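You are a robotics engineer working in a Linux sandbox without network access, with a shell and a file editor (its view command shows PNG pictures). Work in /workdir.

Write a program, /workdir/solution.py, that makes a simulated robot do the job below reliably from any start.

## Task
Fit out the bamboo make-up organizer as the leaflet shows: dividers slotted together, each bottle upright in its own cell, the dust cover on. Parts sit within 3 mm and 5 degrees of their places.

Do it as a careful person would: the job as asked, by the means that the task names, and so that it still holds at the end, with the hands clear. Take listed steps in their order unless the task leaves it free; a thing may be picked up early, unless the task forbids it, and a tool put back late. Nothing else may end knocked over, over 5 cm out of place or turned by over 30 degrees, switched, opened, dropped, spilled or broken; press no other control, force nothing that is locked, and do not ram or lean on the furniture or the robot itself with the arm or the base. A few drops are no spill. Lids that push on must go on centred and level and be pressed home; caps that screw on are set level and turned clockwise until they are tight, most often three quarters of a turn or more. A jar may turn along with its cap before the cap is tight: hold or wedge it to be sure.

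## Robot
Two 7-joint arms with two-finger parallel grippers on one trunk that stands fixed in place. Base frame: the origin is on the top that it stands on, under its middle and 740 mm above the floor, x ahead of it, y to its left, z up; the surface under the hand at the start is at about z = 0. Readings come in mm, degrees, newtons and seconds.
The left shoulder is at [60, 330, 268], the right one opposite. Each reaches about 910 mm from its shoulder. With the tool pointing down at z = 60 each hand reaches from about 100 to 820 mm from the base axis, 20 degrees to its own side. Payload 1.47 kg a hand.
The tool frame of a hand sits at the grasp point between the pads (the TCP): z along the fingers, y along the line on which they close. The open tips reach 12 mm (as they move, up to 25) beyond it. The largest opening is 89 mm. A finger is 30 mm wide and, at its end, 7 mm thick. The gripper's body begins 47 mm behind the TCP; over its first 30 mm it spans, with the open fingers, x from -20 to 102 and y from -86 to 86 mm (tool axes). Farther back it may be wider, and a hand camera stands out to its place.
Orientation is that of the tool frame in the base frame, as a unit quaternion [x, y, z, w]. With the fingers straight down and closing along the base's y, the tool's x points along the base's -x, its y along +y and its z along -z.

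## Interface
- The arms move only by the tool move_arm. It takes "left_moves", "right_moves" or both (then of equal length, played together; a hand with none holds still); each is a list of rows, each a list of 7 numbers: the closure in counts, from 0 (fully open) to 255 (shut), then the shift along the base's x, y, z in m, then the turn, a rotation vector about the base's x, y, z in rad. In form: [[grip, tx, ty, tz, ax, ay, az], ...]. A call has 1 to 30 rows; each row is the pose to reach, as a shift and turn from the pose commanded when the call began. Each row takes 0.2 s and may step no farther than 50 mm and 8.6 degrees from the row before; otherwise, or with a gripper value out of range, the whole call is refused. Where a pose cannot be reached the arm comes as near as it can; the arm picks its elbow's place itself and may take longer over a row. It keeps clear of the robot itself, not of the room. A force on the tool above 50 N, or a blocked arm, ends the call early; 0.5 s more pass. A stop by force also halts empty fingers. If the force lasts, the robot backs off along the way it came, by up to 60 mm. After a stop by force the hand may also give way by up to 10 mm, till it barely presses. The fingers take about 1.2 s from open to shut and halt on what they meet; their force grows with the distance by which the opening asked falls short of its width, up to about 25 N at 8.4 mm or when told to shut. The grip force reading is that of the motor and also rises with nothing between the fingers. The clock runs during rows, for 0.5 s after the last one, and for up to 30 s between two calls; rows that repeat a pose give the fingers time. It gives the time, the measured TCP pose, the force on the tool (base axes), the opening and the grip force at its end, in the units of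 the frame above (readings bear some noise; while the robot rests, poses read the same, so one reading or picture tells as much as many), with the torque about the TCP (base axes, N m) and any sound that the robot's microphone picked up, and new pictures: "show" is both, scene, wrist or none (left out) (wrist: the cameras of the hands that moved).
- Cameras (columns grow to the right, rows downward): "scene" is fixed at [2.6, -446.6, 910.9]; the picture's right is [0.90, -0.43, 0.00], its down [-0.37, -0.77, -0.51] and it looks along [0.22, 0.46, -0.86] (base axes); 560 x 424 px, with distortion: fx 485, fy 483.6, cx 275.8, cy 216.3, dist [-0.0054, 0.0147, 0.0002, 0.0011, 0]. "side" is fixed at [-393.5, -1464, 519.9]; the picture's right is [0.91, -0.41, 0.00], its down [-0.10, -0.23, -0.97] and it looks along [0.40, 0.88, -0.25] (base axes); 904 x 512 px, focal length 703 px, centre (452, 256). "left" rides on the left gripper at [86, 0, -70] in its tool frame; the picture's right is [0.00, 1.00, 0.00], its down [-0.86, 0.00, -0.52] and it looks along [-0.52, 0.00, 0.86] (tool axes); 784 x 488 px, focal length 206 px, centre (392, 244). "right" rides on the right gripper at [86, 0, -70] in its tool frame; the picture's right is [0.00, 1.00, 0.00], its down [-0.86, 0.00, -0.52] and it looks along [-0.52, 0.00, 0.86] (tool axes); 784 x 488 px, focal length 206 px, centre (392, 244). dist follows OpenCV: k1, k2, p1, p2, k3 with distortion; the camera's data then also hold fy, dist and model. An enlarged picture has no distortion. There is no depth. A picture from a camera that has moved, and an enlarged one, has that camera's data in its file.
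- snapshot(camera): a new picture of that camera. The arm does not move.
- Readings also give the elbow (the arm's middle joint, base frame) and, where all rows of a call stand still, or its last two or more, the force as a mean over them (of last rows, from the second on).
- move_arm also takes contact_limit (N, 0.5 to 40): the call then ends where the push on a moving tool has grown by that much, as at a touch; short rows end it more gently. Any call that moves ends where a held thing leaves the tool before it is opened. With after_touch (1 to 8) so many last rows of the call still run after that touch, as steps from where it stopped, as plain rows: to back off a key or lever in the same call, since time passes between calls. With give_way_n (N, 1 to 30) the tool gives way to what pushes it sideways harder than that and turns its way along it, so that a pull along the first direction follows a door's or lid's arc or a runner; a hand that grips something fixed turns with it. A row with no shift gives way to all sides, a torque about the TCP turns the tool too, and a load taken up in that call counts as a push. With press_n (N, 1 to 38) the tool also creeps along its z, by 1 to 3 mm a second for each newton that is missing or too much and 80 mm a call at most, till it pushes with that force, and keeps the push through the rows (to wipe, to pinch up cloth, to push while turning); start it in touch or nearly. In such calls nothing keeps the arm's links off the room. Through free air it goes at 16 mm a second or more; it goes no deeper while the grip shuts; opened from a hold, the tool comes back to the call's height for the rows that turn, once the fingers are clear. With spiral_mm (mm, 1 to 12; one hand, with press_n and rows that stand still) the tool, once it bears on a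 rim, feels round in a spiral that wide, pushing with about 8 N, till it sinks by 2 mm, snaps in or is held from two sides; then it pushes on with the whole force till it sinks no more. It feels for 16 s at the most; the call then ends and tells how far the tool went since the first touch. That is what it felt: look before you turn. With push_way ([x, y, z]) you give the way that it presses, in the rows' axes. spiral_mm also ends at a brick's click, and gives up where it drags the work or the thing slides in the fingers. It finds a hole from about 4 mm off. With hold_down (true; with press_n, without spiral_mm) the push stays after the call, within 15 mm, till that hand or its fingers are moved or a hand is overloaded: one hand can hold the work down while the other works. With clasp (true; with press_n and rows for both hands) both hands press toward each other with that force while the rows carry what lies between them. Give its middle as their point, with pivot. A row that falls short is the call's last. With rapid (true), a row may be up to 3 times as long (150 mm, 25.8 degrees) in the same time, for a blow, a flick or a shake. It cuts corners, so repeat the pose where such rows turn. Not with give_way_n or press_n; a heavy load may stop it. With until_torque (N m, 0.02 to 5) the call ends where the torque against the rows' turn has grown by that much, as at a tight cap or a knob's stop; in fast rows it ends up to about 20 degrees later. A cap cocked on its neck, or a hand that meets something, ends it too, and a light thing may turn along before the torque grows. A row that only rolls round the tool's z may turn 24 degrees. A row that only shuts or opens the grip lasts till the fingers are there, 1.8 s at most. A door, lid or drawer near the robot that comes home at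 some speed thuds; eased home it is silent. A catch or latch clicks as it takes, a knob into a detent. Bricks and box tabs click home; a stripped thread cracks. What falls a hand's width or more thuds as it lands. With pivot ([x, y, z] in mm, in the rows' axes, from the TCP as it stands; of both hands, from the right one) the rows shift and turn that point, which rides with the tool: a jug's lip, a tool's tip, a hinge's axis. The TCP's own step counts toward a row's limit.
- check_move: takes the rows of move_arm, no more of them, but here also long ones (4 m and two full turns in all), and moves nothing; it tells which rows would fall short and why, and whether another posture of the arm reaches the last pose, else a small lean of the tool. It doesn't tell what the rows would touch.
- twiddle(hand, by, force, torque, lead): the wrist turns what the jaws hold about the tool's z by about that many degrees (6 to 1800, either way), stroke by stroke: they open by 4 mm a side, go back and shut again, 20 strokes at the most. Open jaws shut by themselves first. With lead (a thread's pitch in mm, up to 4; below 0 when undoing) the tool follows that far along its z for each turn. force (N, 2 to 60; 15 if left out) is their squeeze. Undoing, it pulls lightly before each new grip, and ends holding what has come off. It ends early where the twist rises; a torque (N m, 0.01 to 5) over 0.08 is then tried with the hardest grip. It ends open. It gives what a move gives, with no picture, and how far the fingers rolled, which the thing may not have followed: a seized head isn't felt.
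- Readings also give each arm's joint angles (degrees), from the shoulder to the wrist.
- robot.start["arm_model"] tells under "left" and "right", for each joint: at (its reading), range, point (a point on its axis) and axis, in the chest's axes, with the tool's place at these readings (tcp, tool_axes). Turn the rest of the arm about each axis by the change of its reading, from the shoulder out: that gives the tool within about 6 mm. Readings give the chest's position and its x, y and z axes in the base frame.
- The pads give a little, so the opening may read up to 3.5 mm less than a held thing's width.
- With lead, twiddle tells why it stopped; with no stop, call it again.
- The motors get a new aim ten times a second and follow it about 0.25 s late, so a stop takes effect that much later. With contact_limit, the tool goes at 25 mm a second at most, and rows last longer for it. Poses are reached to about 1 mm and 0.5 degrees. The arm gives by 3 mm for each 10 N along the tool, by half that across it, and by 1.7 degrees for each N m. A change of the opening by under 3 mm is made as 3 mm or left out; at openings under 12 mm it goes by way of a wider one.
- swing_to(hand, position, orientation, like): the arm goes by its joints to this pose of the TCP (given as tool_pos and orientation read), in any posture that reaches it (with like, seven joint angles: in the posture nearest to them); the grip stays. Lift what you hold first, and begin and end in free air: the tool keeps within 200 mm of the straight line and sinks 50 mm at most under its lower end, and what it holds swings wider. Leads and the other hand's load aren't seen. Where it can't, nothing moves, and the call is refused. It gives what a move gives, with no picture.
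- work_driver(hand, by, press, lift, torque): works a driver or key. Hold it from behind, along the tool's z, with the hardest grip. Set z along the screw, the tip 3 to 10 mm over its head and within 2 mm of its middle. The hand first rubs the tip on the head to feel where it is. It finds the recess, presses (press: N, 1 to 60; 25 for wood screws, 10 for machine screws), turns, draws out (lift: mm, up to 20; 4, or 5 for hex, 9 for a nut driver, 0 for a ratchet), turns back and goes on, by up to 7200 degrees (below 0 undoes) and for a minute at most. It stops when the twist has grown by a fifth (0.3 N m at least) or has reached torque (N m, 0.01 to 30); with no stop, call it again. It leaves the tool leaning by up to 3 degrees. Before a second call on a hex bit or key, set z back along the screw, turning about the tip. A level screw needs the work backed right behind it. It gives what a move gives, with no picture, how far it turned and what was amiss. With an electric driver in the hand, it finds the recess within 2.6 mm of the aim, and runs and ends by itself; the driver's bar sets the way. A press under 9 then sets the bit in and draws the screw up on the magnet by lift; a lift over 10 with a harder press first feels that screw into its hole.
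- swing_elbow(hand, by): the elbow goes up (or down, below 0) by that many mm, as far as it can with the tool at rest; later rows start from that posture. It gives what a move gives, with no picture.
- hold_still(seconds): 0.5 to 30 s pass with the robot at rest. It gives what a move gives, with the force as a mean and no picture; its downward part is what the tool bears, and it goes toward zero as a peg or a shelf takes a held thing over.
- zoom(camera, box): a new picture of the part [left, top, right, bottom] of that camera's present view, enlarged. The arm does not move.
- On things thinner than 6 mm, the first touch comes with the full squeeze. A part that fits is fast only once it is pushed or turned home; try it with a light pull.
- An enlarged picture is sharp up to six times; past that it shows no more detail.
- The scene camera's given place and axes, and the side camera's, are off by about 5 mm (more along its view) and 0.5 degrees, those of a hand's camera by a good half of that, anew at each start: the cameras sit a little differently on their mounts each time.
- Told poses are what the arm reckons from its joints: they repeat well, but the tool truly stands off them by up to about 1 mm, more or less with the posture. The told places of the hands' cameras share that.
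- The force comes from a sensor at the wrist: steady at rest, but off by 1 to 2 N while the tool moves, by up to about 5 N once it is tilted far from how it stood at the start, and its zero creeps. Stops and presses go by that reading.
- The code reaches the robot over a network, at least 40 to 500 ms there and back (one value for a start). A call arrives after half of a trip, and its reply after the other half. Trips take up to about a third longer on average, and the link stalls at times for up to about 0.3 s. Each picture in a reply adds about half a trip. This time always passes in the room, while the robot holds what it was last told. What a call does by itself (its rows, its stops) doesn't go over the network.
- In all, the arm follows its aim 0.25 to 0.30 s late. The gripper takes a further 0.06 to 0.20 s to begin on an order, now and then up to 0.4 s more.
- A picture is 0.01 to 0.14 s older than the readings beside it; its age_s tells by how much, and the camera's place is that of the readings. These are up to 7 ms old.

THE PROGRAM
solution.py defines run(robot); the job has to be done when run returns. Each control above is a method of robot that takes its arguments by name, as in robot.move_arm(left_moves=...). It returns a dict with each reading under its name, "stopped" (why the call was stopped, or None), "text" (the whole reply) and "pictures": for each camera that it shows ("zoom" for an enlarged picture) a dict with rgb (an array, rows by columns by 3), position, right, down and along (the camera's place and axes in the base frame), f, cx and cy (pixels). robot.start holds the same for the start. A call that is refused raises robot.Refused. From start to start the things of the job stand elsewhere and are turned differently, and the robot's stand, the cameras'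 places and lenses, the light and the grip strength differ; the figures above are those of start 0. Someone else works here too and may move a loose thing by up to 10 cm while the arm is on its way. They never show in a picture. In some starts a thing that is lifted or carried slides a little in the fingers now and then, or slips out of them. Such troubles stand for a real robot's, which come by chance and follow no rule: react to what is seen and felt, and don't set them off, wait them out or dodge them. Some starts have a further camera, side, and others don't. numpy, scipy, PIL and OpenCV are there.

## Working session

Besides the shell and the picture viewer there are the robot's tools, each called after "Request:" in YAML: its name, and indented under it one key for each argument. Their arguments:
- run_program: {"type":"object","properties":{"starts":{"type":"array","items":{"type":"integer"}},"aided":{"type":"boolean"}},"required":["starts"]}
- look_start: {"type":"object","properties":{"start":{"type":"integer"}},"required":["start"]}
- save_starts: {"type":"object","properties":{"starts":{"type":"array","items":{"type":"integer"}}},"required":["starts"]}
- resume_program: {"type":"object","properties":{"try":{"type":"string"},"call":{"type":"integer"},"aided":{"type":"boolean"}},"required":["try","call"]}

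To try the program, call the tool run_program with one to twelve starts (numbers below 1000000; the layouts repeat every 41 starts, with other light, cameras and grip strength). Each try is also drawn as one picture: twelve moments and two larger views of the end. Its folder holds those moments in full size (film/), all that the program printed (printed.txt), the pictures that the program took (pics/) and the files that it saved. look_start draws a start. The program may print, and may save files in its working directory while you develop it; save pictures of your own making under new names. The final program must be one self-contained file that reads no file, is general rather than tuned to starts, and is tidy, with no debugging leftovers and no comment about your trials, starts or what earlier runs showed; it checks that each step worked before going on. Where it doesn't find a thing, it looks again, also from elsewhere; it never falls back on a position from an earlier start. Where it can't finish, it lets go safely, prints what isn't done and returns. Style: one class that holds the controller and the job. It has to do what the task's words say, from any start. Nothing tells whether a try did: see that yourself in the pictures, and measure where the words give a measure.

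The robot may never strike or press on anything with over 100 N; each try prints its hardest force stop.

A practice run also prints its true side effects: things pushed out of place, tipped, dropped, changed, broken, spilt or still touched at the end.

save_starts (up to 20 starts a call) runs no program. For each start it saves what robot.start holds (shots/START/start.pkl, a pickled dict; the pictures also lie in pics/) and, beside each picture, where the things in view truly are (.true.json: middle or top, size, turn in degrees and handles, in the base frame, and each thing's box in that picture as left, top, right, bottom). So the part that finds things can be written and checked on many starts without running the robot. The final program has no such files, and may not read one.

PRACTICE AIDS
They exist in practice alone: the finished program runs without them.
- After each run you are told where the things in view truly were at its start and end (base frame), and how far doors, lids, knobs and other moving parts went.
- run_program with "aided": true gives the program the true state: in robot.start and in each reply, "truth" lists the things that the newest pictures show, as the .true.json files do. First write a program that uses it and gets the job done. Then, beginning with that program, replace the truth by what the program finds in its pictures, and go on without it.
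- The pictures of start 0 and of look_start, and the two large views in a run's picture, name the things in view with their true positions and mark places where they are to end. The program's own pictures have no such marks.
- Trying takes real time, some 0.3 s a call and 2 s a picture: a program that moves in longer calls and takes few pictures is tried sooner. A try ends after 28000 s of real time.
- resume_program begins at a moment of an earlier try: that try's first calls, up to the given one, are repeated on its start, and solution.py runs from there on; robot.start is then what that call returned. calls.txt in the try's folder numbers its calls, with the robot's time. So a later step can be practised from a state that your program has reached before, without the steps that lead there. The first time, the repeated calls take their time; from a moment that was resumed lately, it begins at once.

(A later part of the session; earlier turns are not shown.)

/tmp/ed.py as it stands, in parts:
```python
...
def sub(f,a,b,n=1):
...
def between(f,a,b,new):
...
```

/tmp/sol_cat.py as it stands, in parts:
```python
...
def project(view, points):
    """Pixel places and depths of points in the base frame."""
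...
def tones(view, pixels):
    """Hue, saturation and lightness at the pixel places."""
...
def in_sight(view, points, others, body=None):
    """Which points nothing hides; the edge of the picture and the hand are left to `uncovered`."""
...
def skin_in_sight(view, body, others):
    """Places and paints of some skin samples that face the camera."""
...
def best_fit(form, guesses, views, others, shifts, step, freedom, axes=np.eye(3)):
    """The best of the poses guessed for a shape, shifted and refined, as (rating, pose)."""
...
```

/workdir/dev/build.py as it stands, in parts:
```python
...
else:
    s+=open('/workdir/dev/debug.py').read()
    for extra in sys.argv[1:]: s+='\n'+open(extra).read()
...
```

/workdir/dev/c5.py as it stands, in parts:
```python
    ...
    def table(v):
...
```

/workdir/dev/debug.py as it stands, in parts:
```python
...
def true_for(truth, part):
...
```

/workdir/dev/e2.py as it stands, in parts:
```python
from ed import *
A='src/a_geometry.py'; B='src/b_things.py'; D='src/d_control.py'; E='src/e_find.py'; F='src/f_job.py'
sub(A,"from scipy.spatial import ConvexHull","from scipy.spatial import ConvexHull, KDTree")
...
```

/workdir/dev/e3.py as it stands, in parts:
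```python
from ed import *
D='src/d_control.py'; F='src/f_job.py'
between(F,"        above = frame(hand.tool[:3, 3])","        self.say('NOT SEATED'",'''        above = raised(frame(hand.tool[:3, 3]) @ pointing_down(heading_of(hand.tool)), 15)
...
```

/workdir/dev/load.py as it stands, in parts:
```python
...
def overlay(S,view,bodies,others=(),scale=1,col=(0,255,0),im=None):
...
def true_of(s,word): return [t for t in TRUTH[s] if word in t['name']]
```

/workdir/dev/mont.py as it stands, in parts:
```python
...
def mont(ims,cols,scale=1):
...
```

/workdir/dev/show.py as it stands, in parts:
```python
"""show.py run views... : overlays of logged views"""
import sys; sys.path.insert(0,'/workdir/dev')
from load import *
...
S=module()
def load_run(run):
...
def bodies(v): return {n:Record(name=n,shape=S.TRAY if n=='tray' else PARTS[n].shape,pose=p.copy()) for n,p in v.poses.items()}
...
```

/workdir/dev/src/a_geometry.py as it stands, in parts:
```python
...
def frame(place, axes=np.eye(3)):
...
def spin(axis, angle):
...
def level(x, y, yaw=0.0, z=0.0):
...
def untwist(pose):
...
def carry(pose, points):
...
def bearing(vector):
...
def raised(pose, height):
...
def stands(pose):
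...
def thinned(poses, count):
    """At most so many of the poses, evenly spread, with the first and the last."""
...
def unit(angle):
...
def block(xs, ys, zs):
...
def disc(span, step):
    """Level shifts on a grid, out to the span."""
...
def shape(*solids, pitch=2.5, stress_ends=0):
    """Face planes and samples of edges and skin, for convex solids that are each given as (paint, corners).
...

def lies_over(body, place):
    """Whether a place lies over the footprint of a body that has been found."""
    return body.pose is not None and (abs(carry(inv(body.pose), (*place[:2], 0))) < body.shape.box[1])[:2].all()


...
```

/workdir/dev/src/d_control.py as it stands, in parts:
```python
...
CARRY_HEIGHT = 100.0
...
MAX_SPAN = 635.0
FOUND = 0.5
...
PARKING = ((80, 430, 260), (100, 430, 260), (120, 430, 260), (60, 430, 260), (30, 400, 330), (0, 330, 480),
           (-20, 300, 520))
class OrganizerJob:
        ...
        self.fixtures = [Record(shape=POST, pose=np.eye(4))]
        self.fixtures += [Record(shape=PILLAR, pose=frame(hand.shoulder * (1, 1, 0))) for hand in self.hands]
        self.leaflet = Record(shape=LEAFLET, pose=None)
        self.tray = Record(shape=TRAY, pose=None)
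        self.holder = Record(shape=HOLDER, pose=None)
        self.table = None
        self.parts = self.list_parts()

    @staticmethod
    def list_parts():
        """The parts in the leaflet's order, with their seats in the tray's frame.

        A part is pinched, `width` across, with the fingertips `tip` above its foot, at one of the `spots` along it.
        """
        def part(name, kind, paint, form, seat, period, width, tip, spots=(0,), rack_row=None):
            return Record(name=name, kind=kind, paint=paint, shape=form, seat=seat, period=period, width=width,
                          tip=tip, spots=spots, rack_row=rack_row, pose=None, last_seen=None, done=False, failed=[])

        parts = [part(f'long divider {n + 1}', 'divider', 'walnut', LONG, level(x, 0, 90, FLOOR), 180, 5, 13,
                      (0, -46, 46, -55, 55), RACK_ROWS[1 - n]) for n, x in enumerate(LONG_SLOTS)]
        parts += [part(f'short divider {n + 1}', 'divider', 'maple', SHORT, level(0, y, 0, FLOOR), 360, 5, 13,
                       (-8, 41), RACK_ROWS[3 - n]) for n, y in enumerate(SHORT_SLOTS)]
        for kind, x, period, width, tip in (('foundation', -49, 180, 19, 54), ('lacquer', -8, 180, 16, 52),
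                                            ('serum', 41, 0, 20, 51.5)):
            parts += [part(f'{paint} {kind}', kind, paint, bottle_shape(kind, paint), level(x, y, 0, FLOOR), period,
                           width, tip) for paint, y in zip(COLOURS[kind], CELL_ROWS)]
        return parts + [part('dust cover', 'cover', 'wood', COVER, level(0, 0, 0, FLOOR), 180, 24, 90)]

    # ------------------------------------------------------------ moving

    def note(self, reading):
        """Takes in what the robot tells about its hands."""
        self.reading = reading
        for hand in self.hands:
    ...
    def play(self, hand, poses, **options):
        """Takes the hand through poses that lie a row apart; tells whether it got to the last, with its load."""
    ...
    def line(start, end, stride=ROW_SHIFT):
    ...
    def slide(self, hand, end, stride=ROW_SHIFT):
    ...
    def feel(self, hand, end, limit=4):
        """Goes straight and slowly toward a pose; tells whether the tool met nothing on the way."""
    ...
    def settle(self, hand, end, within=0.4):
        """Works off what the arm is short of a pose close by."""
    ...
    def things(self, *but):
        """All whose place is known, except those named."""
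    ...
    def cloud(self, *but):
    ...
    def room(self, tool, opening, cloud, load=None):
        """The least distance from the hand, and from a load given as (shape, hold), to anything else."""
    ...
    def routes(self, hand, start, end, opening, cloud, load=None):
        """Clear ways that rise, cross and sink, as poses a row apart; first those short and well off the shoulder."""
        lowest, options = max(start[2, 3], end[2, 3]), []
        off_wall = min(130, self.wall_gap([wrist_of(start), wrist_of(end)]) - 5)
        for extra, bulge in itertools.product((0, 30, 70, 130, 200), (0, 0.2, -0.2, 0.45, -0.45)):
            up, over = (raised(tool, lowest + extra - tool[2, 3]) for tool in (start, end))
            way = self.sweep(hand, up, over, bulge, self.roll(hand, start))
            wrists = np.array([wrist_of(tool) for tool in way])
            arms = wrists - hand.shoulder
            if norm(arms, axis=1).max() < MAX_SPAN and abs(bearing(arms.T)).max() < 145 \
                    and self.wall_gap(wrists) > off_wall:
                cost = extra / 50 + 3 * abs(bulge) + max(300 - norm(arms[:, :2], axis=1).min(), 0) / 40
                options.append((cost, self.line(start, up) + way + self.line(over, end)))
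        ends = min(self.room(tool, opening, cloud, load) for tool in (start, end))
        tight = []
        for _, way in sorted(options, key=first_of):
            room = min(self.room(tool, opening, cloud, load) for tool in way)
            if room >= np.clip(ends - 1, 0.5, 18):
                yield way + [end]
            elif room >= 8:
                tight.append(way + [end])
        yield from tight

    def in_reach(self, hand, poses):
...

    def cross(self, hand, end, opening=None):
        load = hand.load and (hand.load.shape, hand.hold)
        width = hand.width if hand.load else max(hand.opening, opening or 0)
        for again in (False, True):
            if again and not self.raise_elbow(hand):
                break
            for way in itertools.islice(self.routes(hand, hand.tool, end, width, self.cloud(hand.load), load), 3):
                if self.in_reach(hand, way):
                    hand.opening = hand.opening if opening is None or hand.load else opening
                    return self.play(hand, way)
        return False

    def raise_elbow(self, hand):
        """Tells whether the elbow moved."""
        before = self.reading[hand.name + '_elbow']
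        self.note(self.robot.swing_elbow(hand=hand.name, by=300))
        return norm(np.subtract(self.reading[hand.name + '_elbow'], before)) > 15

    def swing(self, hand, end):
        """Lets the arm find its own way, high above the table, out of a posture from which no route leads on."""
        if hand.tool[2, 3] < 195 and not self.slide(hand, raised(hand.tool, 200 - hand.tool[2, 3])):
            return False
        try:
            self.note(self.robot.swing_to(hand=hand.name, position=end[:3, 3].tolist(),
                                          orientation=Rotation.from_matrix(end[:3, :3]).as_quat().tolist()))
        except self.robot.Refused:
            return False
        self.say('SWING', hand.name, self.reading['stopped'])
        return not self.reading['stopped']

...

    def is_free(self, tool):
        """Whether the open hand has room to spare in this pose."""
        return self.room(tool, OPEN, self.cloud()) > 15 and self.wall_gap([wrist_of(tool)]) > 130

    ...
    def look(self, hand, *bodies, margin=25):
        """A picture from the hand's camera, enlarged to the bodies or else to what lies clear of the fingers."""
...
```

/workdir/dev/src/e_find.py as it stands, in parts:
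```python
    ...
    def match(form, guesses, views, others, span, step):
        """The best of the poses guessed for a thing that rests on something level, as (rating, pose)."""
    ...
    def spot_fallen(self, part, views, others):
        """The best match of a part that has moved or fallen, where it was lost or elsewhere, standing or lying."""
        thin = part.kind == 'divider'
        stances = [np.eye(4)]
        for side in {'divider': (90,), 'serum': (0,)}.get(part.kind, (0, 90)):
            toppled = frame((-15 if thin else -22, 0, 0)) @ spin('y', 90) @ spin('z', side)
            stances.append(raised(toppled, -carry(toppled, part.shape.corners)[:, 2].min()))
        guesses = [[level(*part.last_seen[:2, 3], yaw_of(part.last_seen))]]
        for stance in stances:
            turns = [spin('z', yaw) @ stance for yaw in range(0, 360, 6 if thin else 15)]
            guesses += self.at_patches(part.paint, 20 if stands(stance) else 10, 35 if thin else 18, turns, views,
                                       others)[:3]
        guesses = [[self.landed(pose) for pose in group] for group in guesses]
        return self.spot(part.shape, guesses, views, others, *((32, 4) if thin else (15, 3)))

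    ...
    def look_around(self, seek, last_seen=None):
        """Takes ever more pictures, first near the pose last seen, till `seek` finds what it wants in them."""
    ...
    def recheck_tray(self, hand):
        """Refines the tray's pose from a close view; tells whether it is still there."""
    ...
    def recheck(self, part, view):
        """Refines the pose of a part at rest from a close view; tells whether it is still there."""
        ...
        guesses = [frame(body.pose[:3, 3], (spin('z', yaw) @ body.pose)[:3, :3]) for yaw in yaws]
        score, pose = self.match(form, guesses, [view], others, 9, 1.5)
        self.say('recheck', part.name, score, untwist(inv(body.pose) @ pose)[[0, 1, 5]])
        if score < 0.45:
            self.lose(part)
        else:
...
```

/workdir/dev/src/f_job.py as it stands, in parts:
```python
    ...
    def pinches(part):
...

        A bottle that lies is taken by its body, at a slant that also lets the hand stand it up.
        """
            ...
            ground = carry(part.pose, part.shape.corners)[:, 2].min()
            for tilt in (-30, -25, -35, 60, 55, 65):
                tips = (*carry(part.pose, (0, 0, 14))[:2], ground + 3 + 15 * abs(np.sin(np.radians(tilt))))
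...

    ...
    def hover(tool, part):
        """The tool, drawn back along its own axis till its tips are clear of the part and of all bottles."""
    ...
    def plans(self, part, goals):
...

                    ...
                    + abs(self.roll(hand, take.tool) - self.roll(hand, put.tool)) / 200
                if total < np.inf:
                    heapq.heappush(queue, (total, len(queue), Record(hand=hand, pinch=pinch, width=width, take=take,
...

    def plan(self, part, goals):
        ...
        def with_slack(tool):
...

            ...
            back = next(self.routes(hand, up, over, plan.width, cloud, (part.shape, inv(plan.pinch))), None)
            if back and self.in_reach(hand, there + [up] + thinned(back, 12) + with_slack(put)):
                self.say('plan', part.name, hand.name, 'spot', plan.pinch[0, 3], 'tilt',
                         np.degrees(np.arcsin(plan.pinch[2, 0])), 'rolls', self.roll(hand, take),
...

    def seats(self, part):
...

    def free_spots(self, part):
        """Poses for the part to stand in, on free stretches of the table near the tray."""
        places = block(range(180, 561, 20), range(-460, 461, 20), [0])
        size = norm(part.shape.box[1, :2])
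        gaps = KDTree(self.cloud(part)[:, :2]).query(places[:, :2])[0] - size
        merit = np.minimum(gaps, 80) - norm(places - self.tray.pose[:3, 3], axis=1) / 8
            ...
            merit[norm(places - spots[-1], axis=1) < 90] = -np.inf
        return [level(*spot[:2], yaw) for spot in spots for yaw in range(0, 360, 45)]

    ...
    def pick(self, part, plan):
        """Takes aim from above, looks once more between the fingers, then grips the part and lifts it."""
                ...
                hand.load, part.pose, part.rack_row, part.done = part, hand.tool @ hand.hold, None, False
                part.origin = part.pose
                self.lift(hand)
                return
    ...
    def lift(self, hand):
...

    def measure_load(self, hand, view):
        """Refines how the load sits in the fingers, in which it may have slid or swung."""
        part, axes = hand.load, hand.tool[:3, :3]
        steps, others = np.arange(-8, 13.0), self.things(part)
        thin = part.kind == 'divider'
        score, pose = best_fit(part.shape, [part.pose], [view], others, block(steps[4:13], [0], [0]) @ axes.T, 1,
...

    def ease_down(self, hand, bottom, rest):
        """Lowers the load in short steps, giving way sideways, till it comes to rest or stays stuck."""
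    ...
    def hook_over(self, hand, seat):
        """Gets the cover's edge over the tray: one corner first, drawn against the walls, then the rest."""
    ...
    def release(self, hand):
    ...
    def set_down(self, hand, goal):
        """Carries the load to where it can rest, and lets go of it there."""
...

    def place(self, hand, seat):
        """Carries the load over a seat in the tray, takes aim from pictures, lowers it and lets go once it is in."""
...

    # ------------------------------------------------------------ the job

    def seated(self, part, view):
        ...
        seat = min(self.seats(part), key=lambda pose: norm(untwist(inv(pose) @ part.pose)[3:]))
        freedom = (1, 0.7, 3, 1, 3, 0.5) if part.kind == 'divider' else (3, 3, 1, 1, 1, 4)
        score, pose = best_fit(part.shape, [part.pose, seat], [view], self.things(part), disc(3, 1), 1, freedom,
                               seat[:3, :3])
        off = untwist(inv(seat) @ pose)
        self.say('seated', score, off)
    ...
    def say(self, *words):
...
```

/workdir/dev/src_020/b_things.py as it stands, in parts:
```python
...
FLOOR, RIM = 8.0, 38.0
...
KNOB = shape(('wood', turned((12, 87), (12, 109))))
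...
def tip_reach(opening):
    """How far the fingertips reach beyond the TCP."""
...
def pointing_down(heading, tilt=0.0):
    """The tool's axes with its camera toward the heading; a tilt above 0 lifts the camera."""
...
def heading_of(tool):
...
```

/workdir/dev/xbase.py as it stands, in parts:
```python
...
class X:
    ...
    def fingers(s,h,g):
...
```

View /tmp/m.png

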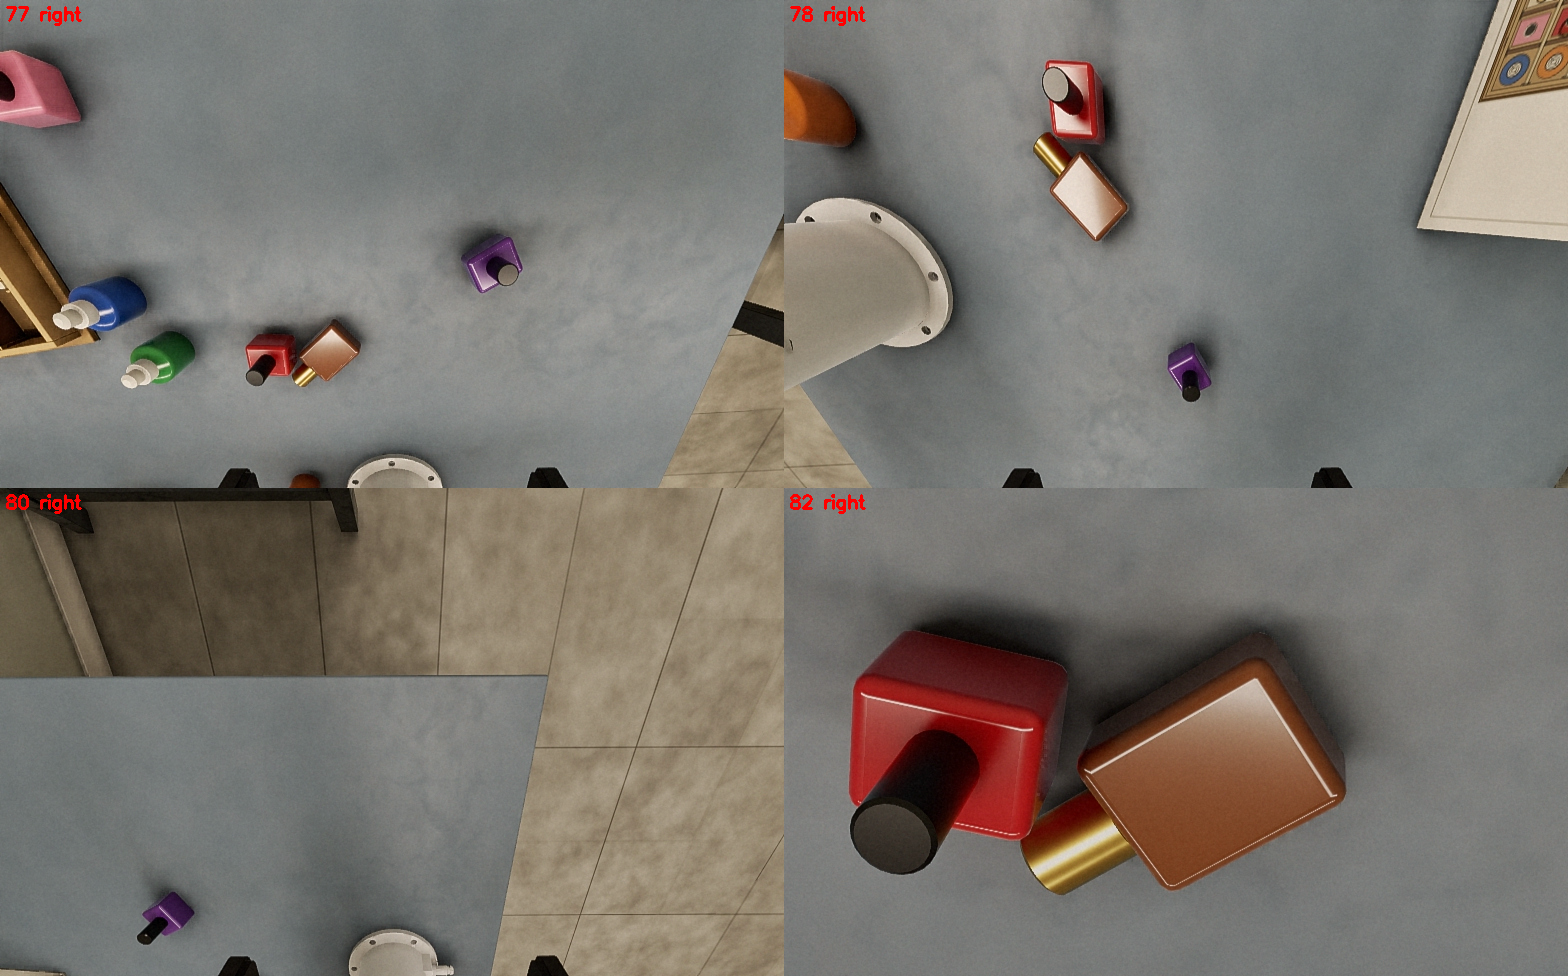

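```bash
cd /workdir && grep -B12 "c226|v42\] LOADOFF" runs/021_start54/log.txt | grep -v "slid?\|tray" | cut -c1-150; grep -B7 "c104|v24\] LOADOFF" runs/021_start52/log.txt | grep -v "slid?\|tray" | cut -c1-150; python3 - <<'EOF'
import sys; sys.path.insert(0,'/workdir/dev')
from show import *
ims=[]
for run,idx in (('021_start54',(38,40,42)),('021_start52',(22,24,26))):
    V=load_run(run)
    for i in idx:
        v=V[i]; B=bodies(v); b=[B[v.load]] if v.load else list(B.values())
        im=overlay(S,v,b,[]); cv2.putText(im,'%d %s'%(i,v.rgb.shape),(5,20),0,.6,(0,0,255),2); ims.append(im)
cv2.imwrite('/tmp/m.png',mont(ims,3,.8))
EOF
```

```text
[ 380|c203|v36] seated 0.65 [-0.04 -0.37  0.09 -0.02  0.19 -0.12]
[ 383|c206|v36] plan short divider 1 left spot -8.00 tilt 0.00 rolls -66.82 -81.33 room 13.00 4.63
[ 387|c209|v37] recheck short divider 1 0.74 [ 0.58 -0.57 -0.17]
[ 400|c216|v38] recheck short divider 1 0.62 [-0.35 -0.24  0.02]
[ 403|c217|v38] grip 4.80 [ 69. -56. -74. 170. -68.  59. -21.]
[ 409|c222|v40] load 0.67 [-2.48  0.19 -0.01  0.    0.11  0.01]
[ 409|c222|v40]   true load [ 1.51 -0.35  0.02] yaw 0.09 tilt 0 gap 4.80
[ 415|c226|v42] load 0.65 [-2.5  -0.34 -0.01 -0.37  0.06  0.11]
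[ 415|c226|v42] LOADOFF [4.68 0.17 0.14] yaw 0.20 tilt 0 gap 4.80
[ 187|c90|v20] plan long divider 1 left spot 0.00 tilt 0.00 rolls -39.88 -7.93 room 13.00 12.50
[ 196|c94|v21] recheck long divider 1 0.69 [ 0.49 -0.07 -0.  ]
[ 203|c98|v22] recheck long divider 1 0.64 [ 0.3  -0.09 -0.06]
[ 205|c99|v22] grip 4.70 [ 14. -18.  20. 170.  14.  27. -49.]
[ 210|c104|v24] load 0.58 [ 5.09 -1.24 -0.02 -0.41  0.08  0.18]
[ 210|c104|v24] LOADOFF [-4.99  0.9  -0.38] yaw 0.07 tilt 0 gap 4.70
```

View /tmp/m.png

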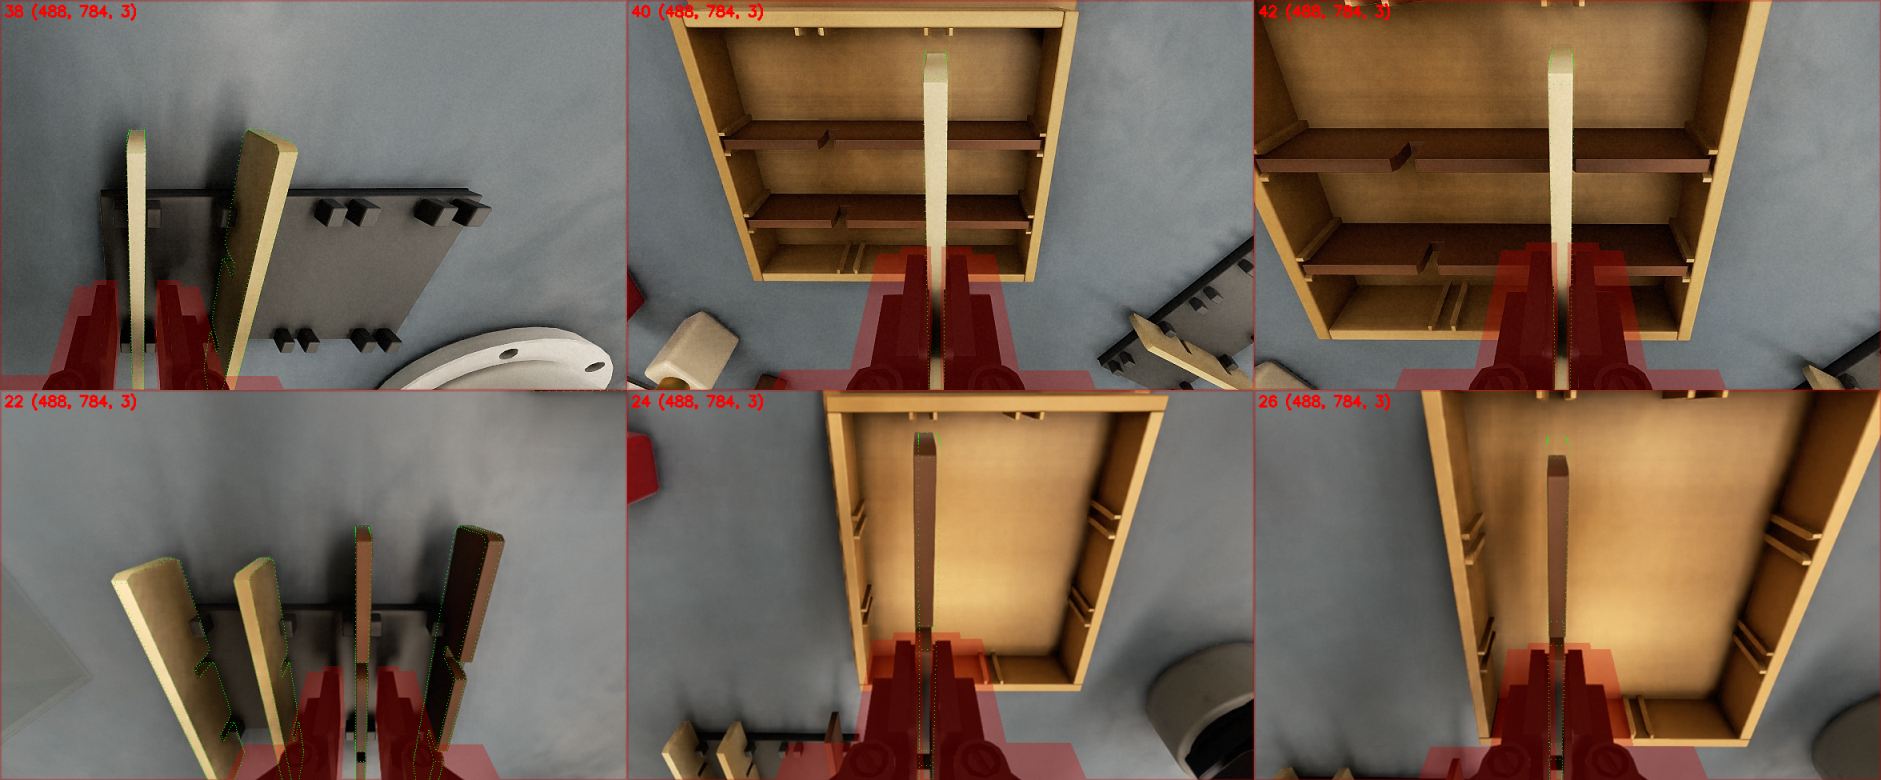

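```bash
cd /workdir && cat > solution.py <<'EOF'
import numpy as np
def run(robot):
    def show(tag, r):
        print(tag, r.get('left_tool_pos'), r.get('stopped'), '|', [l[:330] for l in r['text'].split('\n') if not l.startswith(('left_','right_','chest','time_s'))])
    p=np.array(robot.start['left_tool_pos']); goal=np.array([100,330,200.])
    rows=[[0,*((goal-p)*t/1000).tolist(),0,0,0] for t in np.arange(1,15)/14]
    show('check', robot.check_move(left_moves=rows))
    r=robot.move_arm(left_moves=rows); show('move', r)
    print([ (goal-p)*t+p for t in np.arange(9,15)/14])
    z=[[0,0,0,0,0,0,0]]
    show('check0', robot.check_move(left_moves=z*2))
    show('move0', robot.move_arm(left_moves=z*2))
    show('check0', robot.check_move(left_moves=z*2))
    show('hold', robot.hold_still(seconds=0.5))
    show('check0', robot.check_move(left_moves=z*2))
    q=np.array(r['left_tool_pos'])
    show('back', robot.move_arm(left_moves=[[0,.04,-.02,0,0,0,0]]*3))
EOF
```

```text
(no output)
```

Request:
run_program:
  starts: [0]
  aided: true

```text
start 0: the program ran to its end; ended at 6 s after 8 calls; force stops 0; side effects: none; picture: runs/022_start0/film.png
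truly, at the start (base frame, mm): bamboo organizer middle [439.0, 53.0, 19.0], turned 101.0 degrees; long brown divider middle [134.0, 176.0, 23.0], turned -81.0 degrees; short cream divider middle [213.0, 189.0, 23.0], turned -81.0 degrees; long brown divider middle [174.0, 182.0, 23.0], turned -81.0 degrees; short cream divider middle [253.0, 195.0, 23.0], turned -81.0 degrees; brown foundation bottle middle [173.0, -283.0, 37.0], turned 122.0 degrees; beige foundation bottle middle [439.0, -215.0, 37.0], turned 117.0 degrees; cream foundation bottle middle [377.0, -198.0, 37.0], turned -18.0 degrees; purple nail lacquer bottle middle [193.0, -25.0, 35.0], turned -23.0 degrees; red nail lacquer bottle middle [358.0, -398.0, 35.0], turned -121.0 degrees; pink nail lacquer bottle middle [531.0, -105.0, 35.0], turned 45.0 degrees; green serum bottle middle [275.0, 43.0, 39.0], turned -53.0 degrees; orange serum bottle middle [342.0, -87.0, 39.0], turned 173.0 degrees; blue serum bottle middle [285.0, -257.0, 39.0], turned -107.0 degrees; clear dust cover middle [527.0, 297.0, 55.0], turned 59.0 degrees; divider holder middle [193.0, 186.0, 9.0], turned -81.0 degrees
truly, at the end (base frame, mm): bamboo organizer middle [439.0, 53.0, 19.0], turned 101.0 degrees; long brown divider middle [134.0, 176.0, 23.0], turned -81.0 degrees; short cream divider middle [213.0, 189.0, 23.0], turned -81.0 degrees; long brown divider middle [174.0, 182.0, 23.0], turned -81.0 degrees; short cream divider middle [253.0, 195.0, 23.0], turned -81.0 degrees; brown foundation bottle middle [173.0, -283.0, 37.0], turned 122.0 degrees; beige foundation bottle middle [439.0, -215.0, 37.0], turned 117.0 degrees; cream foundation bottle middle [377.0, -198.0, 37.0], turned -18.0 degrees;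 purple nail lacquer bottle middle [193.0, -25.0, 35.0], turned -23.0 degrees; red nail lacquer bottle middle [358.0, -398.0, 35.0], turned -121.0 degrees; pink nail lacquer bottle middle [531.0, -105.0, 35.0], turned 45.0 degrees; green serum bottle middle [275.0, 43.0, 39.0], turned -53.0 degrees; orange serum bottle middle [342.0, -87.0, 39.0], turned 173.0 degrees; blue serum bottle middle [285.0, -257.0, 39.0], turned -107.0 degrees; clear dust cover middle [527.0, 297.0, 55.0], turned 59.0 degrees; divider holder middle [193.0, 186.0, 9.0], turned -81.0 degrees
check None None | ["left hand would fall short: row 11, 12, 13, 14 (row 11: the arm would meet the robot's body; short by 25.0 mm and 0.0 degrees; no clear posture reaches the last pose from here)"]
move [177.9, 262.4, 237.9] None | ["left hand out of reach, approached as far as the arm can: row 11 (row 11: the arm would meet the robot's body; short by 25.0 mm and 0.0 degrees)", "left joints allow a turn about the tool's z of: [0.0, -30.0]"]
[array([200.71428571, 242.96428571, 249.17857143]), array([180.57142857, 260.37142857, 239.34285714]), array([160.42857143, 277.77857143, 229.50714286]), array([140.28571429, 295.18571429, 219.67142857]), array([120.14285714, 312.59285714, 209.83571429]), array([100., 330., 200.])]
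check0 None None | ['every row is in reach']
move0 [177.8, 262.4, 237.7] None | ["left joints allow a turn about the tool's z of: [0.0, -30.0]"]
check0 None None | ['every row is in reach']
hold [177.8, 262.4, 237.7] None | []
check0 None None | ['every row is in reach']
back [218.9, 242.3, 237.6] None | ["left joints allow a turn about the tool's z of: [110.0, -220.0]"]
```

```bash
cd /workdir/dev && cat > e4.py <<'EOF'
from ed import *
A='src/a_geometry.py'; B='src/b_things.py'; D='src/d_control.py'; E='src/e_find.py'; F='src/f_job.py'
between(D,"    def swing(self, hand, end):","    def is_free",'''    def step_clear(self, hand):
        """Steps aside if the robot's body or the other arm keeps the hand from rising; tells whether it did."""
        if self.in_reach(hand, [raised(hand.tool, 40)]):
            return False
        away = bearing(min((hand.tool[:3, 3] - other.shoulder for other in self.hands), key=norm))
        cloud, (width, load) = self.cloud(hand.load), self.bulk(hand)
        need = np.clip(self.room(hand.tool, width, cloud, load) - 1, 0.5, 10)
        for rise, turn in itertools.product((60, 25), (0, 45, -45, 90, -90)):
            way = self.line(hand.tool, frame(60 * unit(away + turn) + (0, 0, rise)) @ hand.tool, 10)
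            if min(self.room(tool, width, cloud, load) for tool in way) >= need and self.in_reach(hand, way):
                self.say('STEP CLEAR', hand.name, rise, turn)
                return self.play(hand, way)
        return False

    def park(self, hand):
        """Takes an empty hand out to its own side, or else high up, where it is in nobody's way."""
        if not (hand.parked or hand.load):
            spots = [frame(hand.shoulder * (1, 1, 0) + distance * unit(hand.side * angle) + (0, 0, height))
                     @ pointing_down(hand.side * angle) for angle, distance, height in PARKING]
            if not any(self.is_free(spot) and self.cross(hand, spot) for spot in spots):
                self.say('NO PARKING', hand.name)
                self.step_clear(hand)
            self.raise_elbow(hand)
            hand.parked = hand.tool[2, 3] > 180
        return hand.parked

''')
between(D,"    def cross(self, hand, end, opening=None):","    def raise_elbow",'''    @staticmethod
    def bulk(hand):
        """The hand's opening, and its load as (shape, hold), as `room` takes them."""
        return (hand.width, (hand.load.shape, hand.hold)) if hand.load else (hand.opening, None)

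    def cross(self, hand, end, opening=None):
        width, load = self.bulk(hand)
        opening = hand.opening if load or opening is None else opening
        for remedy in (None, self.raise_elbow, self.step_clear):
            if remedy is None or remedy(hand):
                routes = self.routes(hand, hand.tool, end, max(width, opening), self.cloud(hand.load), load)
                for way in itertools.islice(routes, 3):
                    if self.in_reach(hand, way):
                        hand.opening = opening
                        return self.play(hand, way)
        return False

''')
sub(D,"lowest, options = max(start[2, 3], end[2, 3]), []","lowest, options = min(max(start[2, 3], end[2, 3]), 200), []")
sub(D,"up, over = (raised(tool, lowest + extra - tool[2, 3]) for tool in (start, end))","up, over = (raised(tool, max(lowest + extra - tool[2, 3], 0)) for tool in (start, end))")
sub(D,"for extra, bulge in itertools.product((0, 30, 70, 130, 200), (0, 0.2, -0.2, 0.45, -0.45)):","for extra, bulge in itertools.product((0, 30, 70, 130, 200), (0, 0.2, -0.2, 0.45, -0.45)):")
sub(D,"""            if norm(arms, axis=1).max() < MAX_SPAN and abs""","""            if extra and np.allclose([up, over], [start, end]):
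                continue
            if norm(arms, axis=1).max() < MAX_SPAN and abs""")
sub(F,"thinned(back, 12) + with_slack(put)):","thinned(back, 12) + with_slack(put)\n                                      + [self.hover(put, part)]):")

sub(E,"""        score, pose = self.match(form, guesses, [view], others, 9, 1.5)
""","""        score, pose = self.match(form, guesses, [view], others, 9, 1.5)
        if score < FOUND:
            score, pose = max((score + 0.1, pose), self.match(form, guesses, [view], others, 45, 3), key=first_of)
""")

between(F,"    def measure_load(self","    def ease_down",'''    def measure_load(self, hand, just_gripped=False):
        """Refines how the load sits in the fingers.

        Along the fingers' width this is best seen against the table, right after the grip. Later a bottle is
        also tried for having slid or swung; a divider is seen edge-on, so that only shows when it is lowered.
        """
        part, view, others = hand.load, self.look(hand, hand.load, margin=8), self.things(hand.load)
        axes, thin = spin('z', heading_of(hand.tool))[:3, :3], part.kind == 'divider'
        along = np.arange(-4, 5) if just_gripped or not thin else [0]
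        freedom = (2 if just_gripped else 0.2, 0.7, 0.15, 0.3, 0.3, 0.5) if thin else (2, 0.7, 0.15, 0.5, 1, 4)
        score, pose = best_fit(part.shape, [part.pose], [view], others, block(along, (-1, 0, 1), [0]) @ axes.T, 1,
                               freedom, axes)
        if not (just_gripped or thin or part.kind == 'cover'):
            swung = [hand.tool @ spin('y', angle) @ hand.hold for angle in (-10, -5, 0, 5, 10)]
            slid = best_fit(part.shape, swung, [view], others, block(range(-8, 9), [0], range(-12, 4)) @ axes.T, 1,
                            (2, 0.7, 2, 0.5, 3, 4), axes)
            self.say('  slid?', slid[0] - score, untwist(inv(hand.tool) @ slid[1] @ inv(hand.hold)))
            score, pose = max((score, pose), (slid[0] - 0.1, slid[1]), key=first_of)
        self.say('load', score, untwist(inv(hand.tool) @ pose @ inv(hand.hold)))
        if score > 0.35:
            part.pose, hand.hold = pose, inv(hand.tool) @ pose

''')
sub(F,"""                part.origin = part.pose
""","""                self.measure_load(hand, just_gripped=True)
                part.origin = part.pose
""")
between(F,"    def place(self, hand, seat):","    # ------------------------------------------------------------ the job",'''    def line_up(self, hand, seat):
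        """Carries the load to just over a seat in the tray, taking aim from pictures; tells whether it got there."""
        back = 12 if hand.load.kind == 'divider' else 0
        for go, height, offset in ((self.travel, CARRY_HEIGHT, 0), (self.feel, RIM + 9, back)):
            if not (go(hand, self.tool_over(hand, seat, height, offset)) and self.recheck_tray(hand)):
                return False
            self.measure_load(hand)
            if not self.slide(hand, self.tool_over(hand, seat, height, back - offset)):
                return False
        return True

    def tool_over(self, hand, seat, height, back=0):
        """The tool pose that has the load's foot at this height over a seat, or drawn back from it."""
        tool = raised(self.tray.pose @ seat @ inv(hand.hold), height - FLOOR)
        return frame(-back * unit(heading_of(tool))) @ tool

    def insert(self, hand, seat):
        """Lowers the load into its seat, and lets go if it went in."""
        part, rest = hand.load, hand.force
        if part.kind == 'cover':
            entered = self.hook_over(hand, seat)
        else:
            entry = self.tool_over(hand, seat, RIM + 3 if part.kind == 'divider' else FLOOR + 5)
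            entered = self.feel(hand, entry) and self.settle(hand, entry)
        if entered:
            self.ease_down(hand, self.tool_over(hand, seat, FLOOR)[2, 3], rest)
        if hand.load and part.pose[2, 3] < FLOOR + (5 if part.kind == 'cover' else 12):
            self.release(hand)

    def place(self, hand, seat):
        """Tries to put the load into its seat. A divider that snags has shifted in the fingers and gets no retry."""
        for _ in range(3):
            lined_up = self.line_up(hand, seat)
            if lined_up:
                self.insert(hand, seat)
            if hand.load:
                self.say('NOT PLACED', lined_up, self.reading['stopped'], hand.load.pose[2, 3])
                self.lift(hand)
            if not hand.load or lined_up and hand.load.kind == 'divider':
                return
            self.raise_elbow(hand)
            if not self.recheck_tray(hand):
                self.say('TRAY LOST')
                self.look_around(self.find_tray, self.tray.pose)
            if not hand.load:
                return

    def transfer(self, part):
        """One try at bringing a part to its seat; one that lies or is hard to get at first goes to a free spot."""
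        direct = stands(part.pose) and self.plan(part, self.seats(part))
        plan = direct or self.plan(part, self.free_spots(part, np.eye(4))) \\
            or not stands(part.pose) and self.plan(part, self.free_spots(part, part.pose))
        if not plan:
            raise RuntimeError(f'no way was found to bring the {part.name} to its place')
        hand, seat = plan.hand, inv(self.tray.pose) @ plan.goal
        self.pick(part, plan)
        if not hand.load:
            if part.pose is not None:
                self.say('NOT PICKED', part.name)
                part.failed.append(plan)
        elif direct:
            self.place(hand, seat)
        else:
            self.set_down(hand, plan.goal)
        if hand.load:
            self.say('PUT BACK', part.name)
            part.failed.append(plan)
            self.set_down(hand, part.origin)
        if hand.load:
            raise RuntimeError(f'the {part.name} could not be carried on')

''')
sub(F,'''    def free_spots(self, part):
        """Poses for the part to stand in, on free stretches of the table near the tray."""
        places = block(range(180, 561, 20), range(-460, 461, 20), [0])
        size = norm(part.shape.box[1, :2])
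''','''    def free_spots(self, part, stance):
        """Poses for the part to rest in, the same way up as in the stance, on free stretches of the table."""
        places, stance = block(range(180, 561, 20), range(-460, 461, 20), [0]), grounded(part.shape, stance)
        size = norm(carry(stance, part.shape.corners)[:, :2], axis=1).max()
''')
sub(F,"return [level(*spot[:2], yaw) for spot in spots","return [level(*spot[:2], yaw) @ stance for spot in spots")
sub(A,'''def lies_over(body, place):''','''def grounded(form, stance):
    """The pose of a shape that is turned as in the stance and rests on the table with its middle over the origin."""
    corners = form.corners @ stance[:3, :3].T
    return frame((*-corners.mean(0)[:2], -corners[:, 2].min()), stance[:3, :3])


def lies_over(body, place):''')
sub(E,"""        stances = [np.eye(4)]
        for side in {'divider': (90,), 'serum': (0,)}.get(part.kind, (0, 90)):
            toppled = frame((-15 if thin else -22, 0, 0)) @ spin('y', 90) @ spin('z', side)
            stances.append(raised(toppled, -carry(toppled, part.shape.corners)[:, 2].min()))
""","""        stances = [np.eye(4)] + [grounded(part.shape, spin('y', 90) @ spin('z', side))
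                                 for side in {'divider': (90,), 'serum': (0,)}.get(part.kind, (0, 90))]
""")
sub(E,"*((32, 4) if thin else (15, 3)))","*((32, 4) if thin else (27, 3)))")
between(F,"            for tilt in (-30, -25, -35, 60, 55, 65):","    @staticmethod\n    def hover",'''            ways = [(14, 180 * (tilt > 0), tilt) for tilt in (-30, -25, -35, 60, 55, 65)]
            for spot, turn, tilt in ways + list(itertools.product((22, 12, 3), (0, 180), (0, 15, -15))):
                tips = (*carry(part.pose, (0, 0, spot))[:2], ground + 3 + 15 * abs(np.sin(np.radians(tilt))))
                tool = frame(tips) @ pointing_down(bearing(part.pose[:3, 2]) + turn, tilt)
                pinch = inv(part.pose) @ tool @ frame((0, 0, -tip_reach(0)))
                yield abs(tilt) / 30 + abs(spot - 22) / 10, pinch, 2 * part.shape.box[1, abs(pinch[:2, 1]).argmax()]

''')
sub(F,"A bottle that lies is taken by its body, at a slant that also lets the hand stand it up.","A bottle that lies is taken by its body: at a slant that also lets the hand stand it up, or from above.")
sub(F,"                if total < np.inf:","                if total < np.inf and put.tool[2, 2] < -0.4:")
between(F,"        freedom = (1, 0.7, 3, 1, 3, 0.5) if","        off = untwist(inv(seat) @ pose)",'''        form, freedom = {'divider': (part.shape, (1, 0.7, 3, 1, 3, 0.5)), 'cover': (KNOB, (3, 3, 1, 0, 0, 0))}.get(
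            part.kind, (part.shape, (3, 3, 1, 1, 1, 4)))
        score, pose = best_fit(form, [part.pose, seat], [view], self.things(part), disc(3, 1), 1, freedom, seat[:3, :3])
''')
sub('debug.py',"""    def measure_load(self, hand, view):
        ok = super().measure_load(hand, view)
        t = true_for(self.truth, hand.load)
        if t:
""","""    def measure_load(self, hand, just_gripped=False):
        ok = super().measure_load(hand, just_gripped)
        t = true_for(self.truth, hand.load)
        if just_gripped:
            self.hold0 = hand.hold
        if t and stands(hand.load.pose):
""")
EOF
python3 e4.py && cd .. && python3 dev/build.py && python3 - <<'EOF'
import sys; sys.path.insert(0,'/workdir/dev')
from show import *
import glob,re
ims=[]
V=load_run('021_start53')
for i in (18,19,20):
    v=V[i]; ims.append(overlay(S,v,list(bodies(v).values()),[]))
V=load_run('021_start63')
for i in (18,19,20):
    v=V[i]; ims.append(overlay(S,v,list(bodies(v).values()),[]))
cv2.imwrite('/tmp/m.png',mont(ims,3,.55))
for f in sorted(glob.glob('/workdir/runs/02[01]_*/log.txt')):
    print(f[14:25],[tuple(round(float(x)) for x in m) for m in re.findall(r'tone (\S+) (\S+)',open(f).read())])
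EOF
```

```text
1716 lines
020_start42 [(80, 79), (60, 33), (51, 28)]
020_start43 [(70, 61), (90, 76)]
020_start45 [(86, 87), (64, 49), (51, 17)]
020_start53 [(65, 62), (73, 57), (52, 31)]
020_start63 [(93, 81), (63, 47), (52, 19)]
020_start67 [(76, 48), (58, 29), (49, 16)]
020_start75 [(92, 86), (64, 30), (54, 29)]
020_start77 [(86, 78), (65, 56), (53, 28)]
021_start43 [(76, 42), (68, 57), (51, 25)]
021_start46 [(85, 71), (70, 55), (48, 11)]
021_start52 [(90, 80), (64, 50), (47, 12)]
021_start53 [(73, 57), (70, 61), (52, 32)]
021_start54 [(84, 75), (70, 63), (53, 29)]
021_start60 [(84, 72), (68, 55), (50, 16)]
021_start63 [(94, 81), (64, 48), (50, 15)]
021_start64 [(89, 76), (48, 13), (64, 41)]
```

View /tmp/m.png

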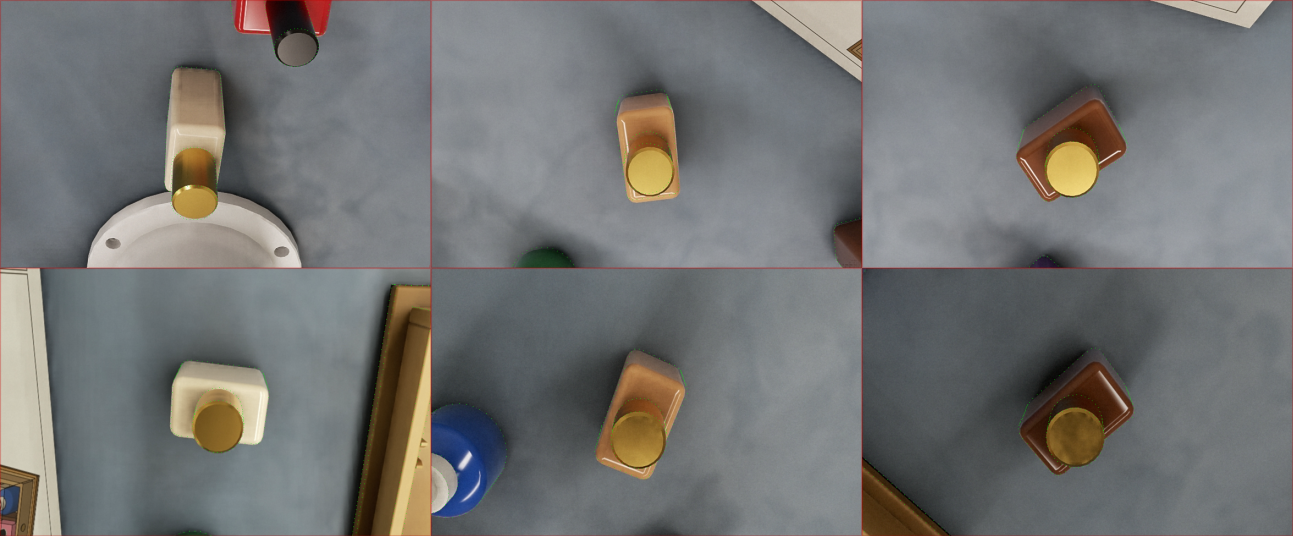

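```bash
cd /workdir && cat > dev/c15.py <<'EOF'
import sys; sys.path.insert(0,'/workdir/dev')
from show import *
import glob,re,os
from numpy.linalg import norm
rows=[]
for f in sorted(glob.glob('/workdir/runs/02[01]_*/log.txt'))+sorted(glob.glob('/workdir/runs/019_*/log.txt')):
    run=f.split('/')[3]
    if not os.path.exists(f'/workdir/runs/{run}/log.pkl'): continue
    idx=[int(i) for i in re.findall(r'v(\d+)\] tone',open(f).read())]
    V=load_run(run); lay=int(run.split('start')[1])%41; out={}
    for i in idx:
        v=V[i]; B=bodies(v)
        fs=[b for n,b in B.items() if 'foundation' in n]
        b=min(fs,key=lambda b: norm(S.project(v,S.carry(b.pose,(0,0,40)))[0]-np.array(v.rgb.shape[1::-1])/2))
        t=min(true_of(lay,'foundation'),key=lambda t: norm(np.array(t['centre'][:2])-b.pose[:2,3]))
        pts=S.carry(b.pose,S.block(np.arange(-7,7.1,2),np.r_[-15:-10.9:1,11:15.1:1],[50]))
        pts=pts[S.in_sight(v,pts,[],b)]
        top=np.median(S.tones(v,S.project(v,pts)[0]),axis=1)
        P,pa=S.skin_in_sight(v,b,[]); al=np.median(S.tones(v,S.project(v,P[pa!='gold'])[0]),axis=1)
        out[t['name'].split()[0]]=np.r_[top,al].round().astype(int)
    print(run,*[out.get(k) for k in('cream','beige','brown')]); del V
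EOF
python3 dev/c15.py
```

```text
020_start42 [80 25 78 80 26 78] [63 61 52 59 48 33] [53 81 22 52 68 28]
020_start43 [89 18 71 90 15 75] [66 48 56 71 39 59] None
020_start45 [84 26 81 86 19 88] [64 55 52 64 55 50] [54 87 23 51 58 17]
020_start53 [84 20 75 73 26 57] [62 56 56 64 46 62] [52 70 27 52 65 32]
020_start63 [88 25 73 92 19 83] [64 58 45 63 52 46] [53 76 19 51 63 19]
020_start67 [83 26 69 75 29 48] [67 53 55 57 50 28] [54 87 24 50 62 16]
020_start75 [88 26 78 92 21 86] [64 51 40 64 48 30] [54 77 20 54 64 30]
020_start77 [84 27 71 85 23 78] [64 57 61 65 57 55] [53 80 21 53 65 29]
021_start43 [81 16 66 76 19 42] [62 55 49 67 47 51] [51 67 22 51 63 26]
021_start46 [86 24 67 86 22 71] [65 57 47 71 53 45] [56 44 28 49 50 11]
021_start52 [87 28 75 90 22 79] [63 59 49 65 58 51] [53 84 18 48 64 11]
021_start53 [85 21 74 72 26 57] [66 54 54 70 34 60] [51 69 27 52 64 34]
021_start54 [83 25 71 85 22 75] [66 55 54 71 38 61] [53 77 19 53 58 28]
021_start60 [83 28 65 83 23 71] [63 60 47 67 53 56] [54 59 32 51 35 17]
021_start63 [91 21 79 93 18 79] [63 58 46 64 54 47] [52 76 17 50 66 16]
021_start64 [86 24 70 89 20 76] [74  7 84 63 39 32] [54 58 32 47 46 13]
019_start42 [80 25 74 80 26 75] [63 58 54 67 47 59] [53 82 23 52 69 30]
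019_start45 [84 25 75 84 18 81] [64 56 59 64 56 59] None
019_start47 [95 12 64 92  8 66] [66 45 45 66 40 42] [54 69 21 49 54 24]
019_start77 [85 27 77 85 24 81] [64 58 54 64 57 49] [53 77 24 52 63 26]
```

```bash
cd /workdir && python3 - <<'EOF'
s=open('dev/c15.py').read()
s=s.replace("out[t['name'].split()[0]]=np.r_[top,al].round().astype(int)","""T=np.array(S.tones(v,S.project(v,np.vstack([pts,P[pa!='gold']]))[0])); m=np.median(T[:,T[1]>=np.percentile(T[1],60)],axis=1)
        out[t['name'].split()[0]]=np.r_[m,m[0]+m[2]/2-m[1]/2].round().astype(int)""")
open('dev/c16.py','w').write(s)
EOF
python3 dev/c16.py
```

```text
020_start42 [ 79  29  72 101] [62 61 49 56] [53 84 21 22]
020_start43 [ 83  22  62 103] [63 51 50 62] None
020_start45 [ 82  29  75 105] [63 59 47 57] [54 87 23 22]
020_start53 [72 27 54 85] [59 59 50 55] [52 73 24 28]
020_start63 [ 85  29  64 102] [63 59 43 55] [53 80 19 23]
020_start67 [75 30 48 84] [62 55 44 56] [54 87 24 22]
020_start75 [ 86  29  69 106] [64 58 35 52] [54 78 19 24]
020_start77 [ 82  31  66 100] [63 59 55 61] [53 83 20 21]
021_start43 [78 21 48 91] [61 57 45 55] [51 72 18 25]
021_start46 [ 85  28  63 102] [65 62 40 54] [52 55 14 32]
021_start52 [ 84  32  68 102] [63 61 44 54] [53 85 18 20]
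021_start53 [72 27 54 85] [63 57 50 59] [52 72 25 28]
021_start54 [81 29 63 98] [63 59 48 58] [54 80 18 22]
021_start60 [82 31 60 97] [62 65 41 50] [53 65 28 34]
021_start63 [ 86  28  67 106] [63 60 44 55] [52 79 17 21]
021_start64 [ 85  28  61 101] [63 40 32 60] [54 59 32 40]
019_start42 [80 30 68 99] [62 63 49 55] [53 85 22 21]
019_start45 [ 82  28  69 103] [63 59 54 60] None
019_start47 [ 89  16  57 109] [66 49 41 62] [55 73 20 28]
019_start77 [ 82  31  69 101] [62 59 49 57] [53 79 24 25]
```

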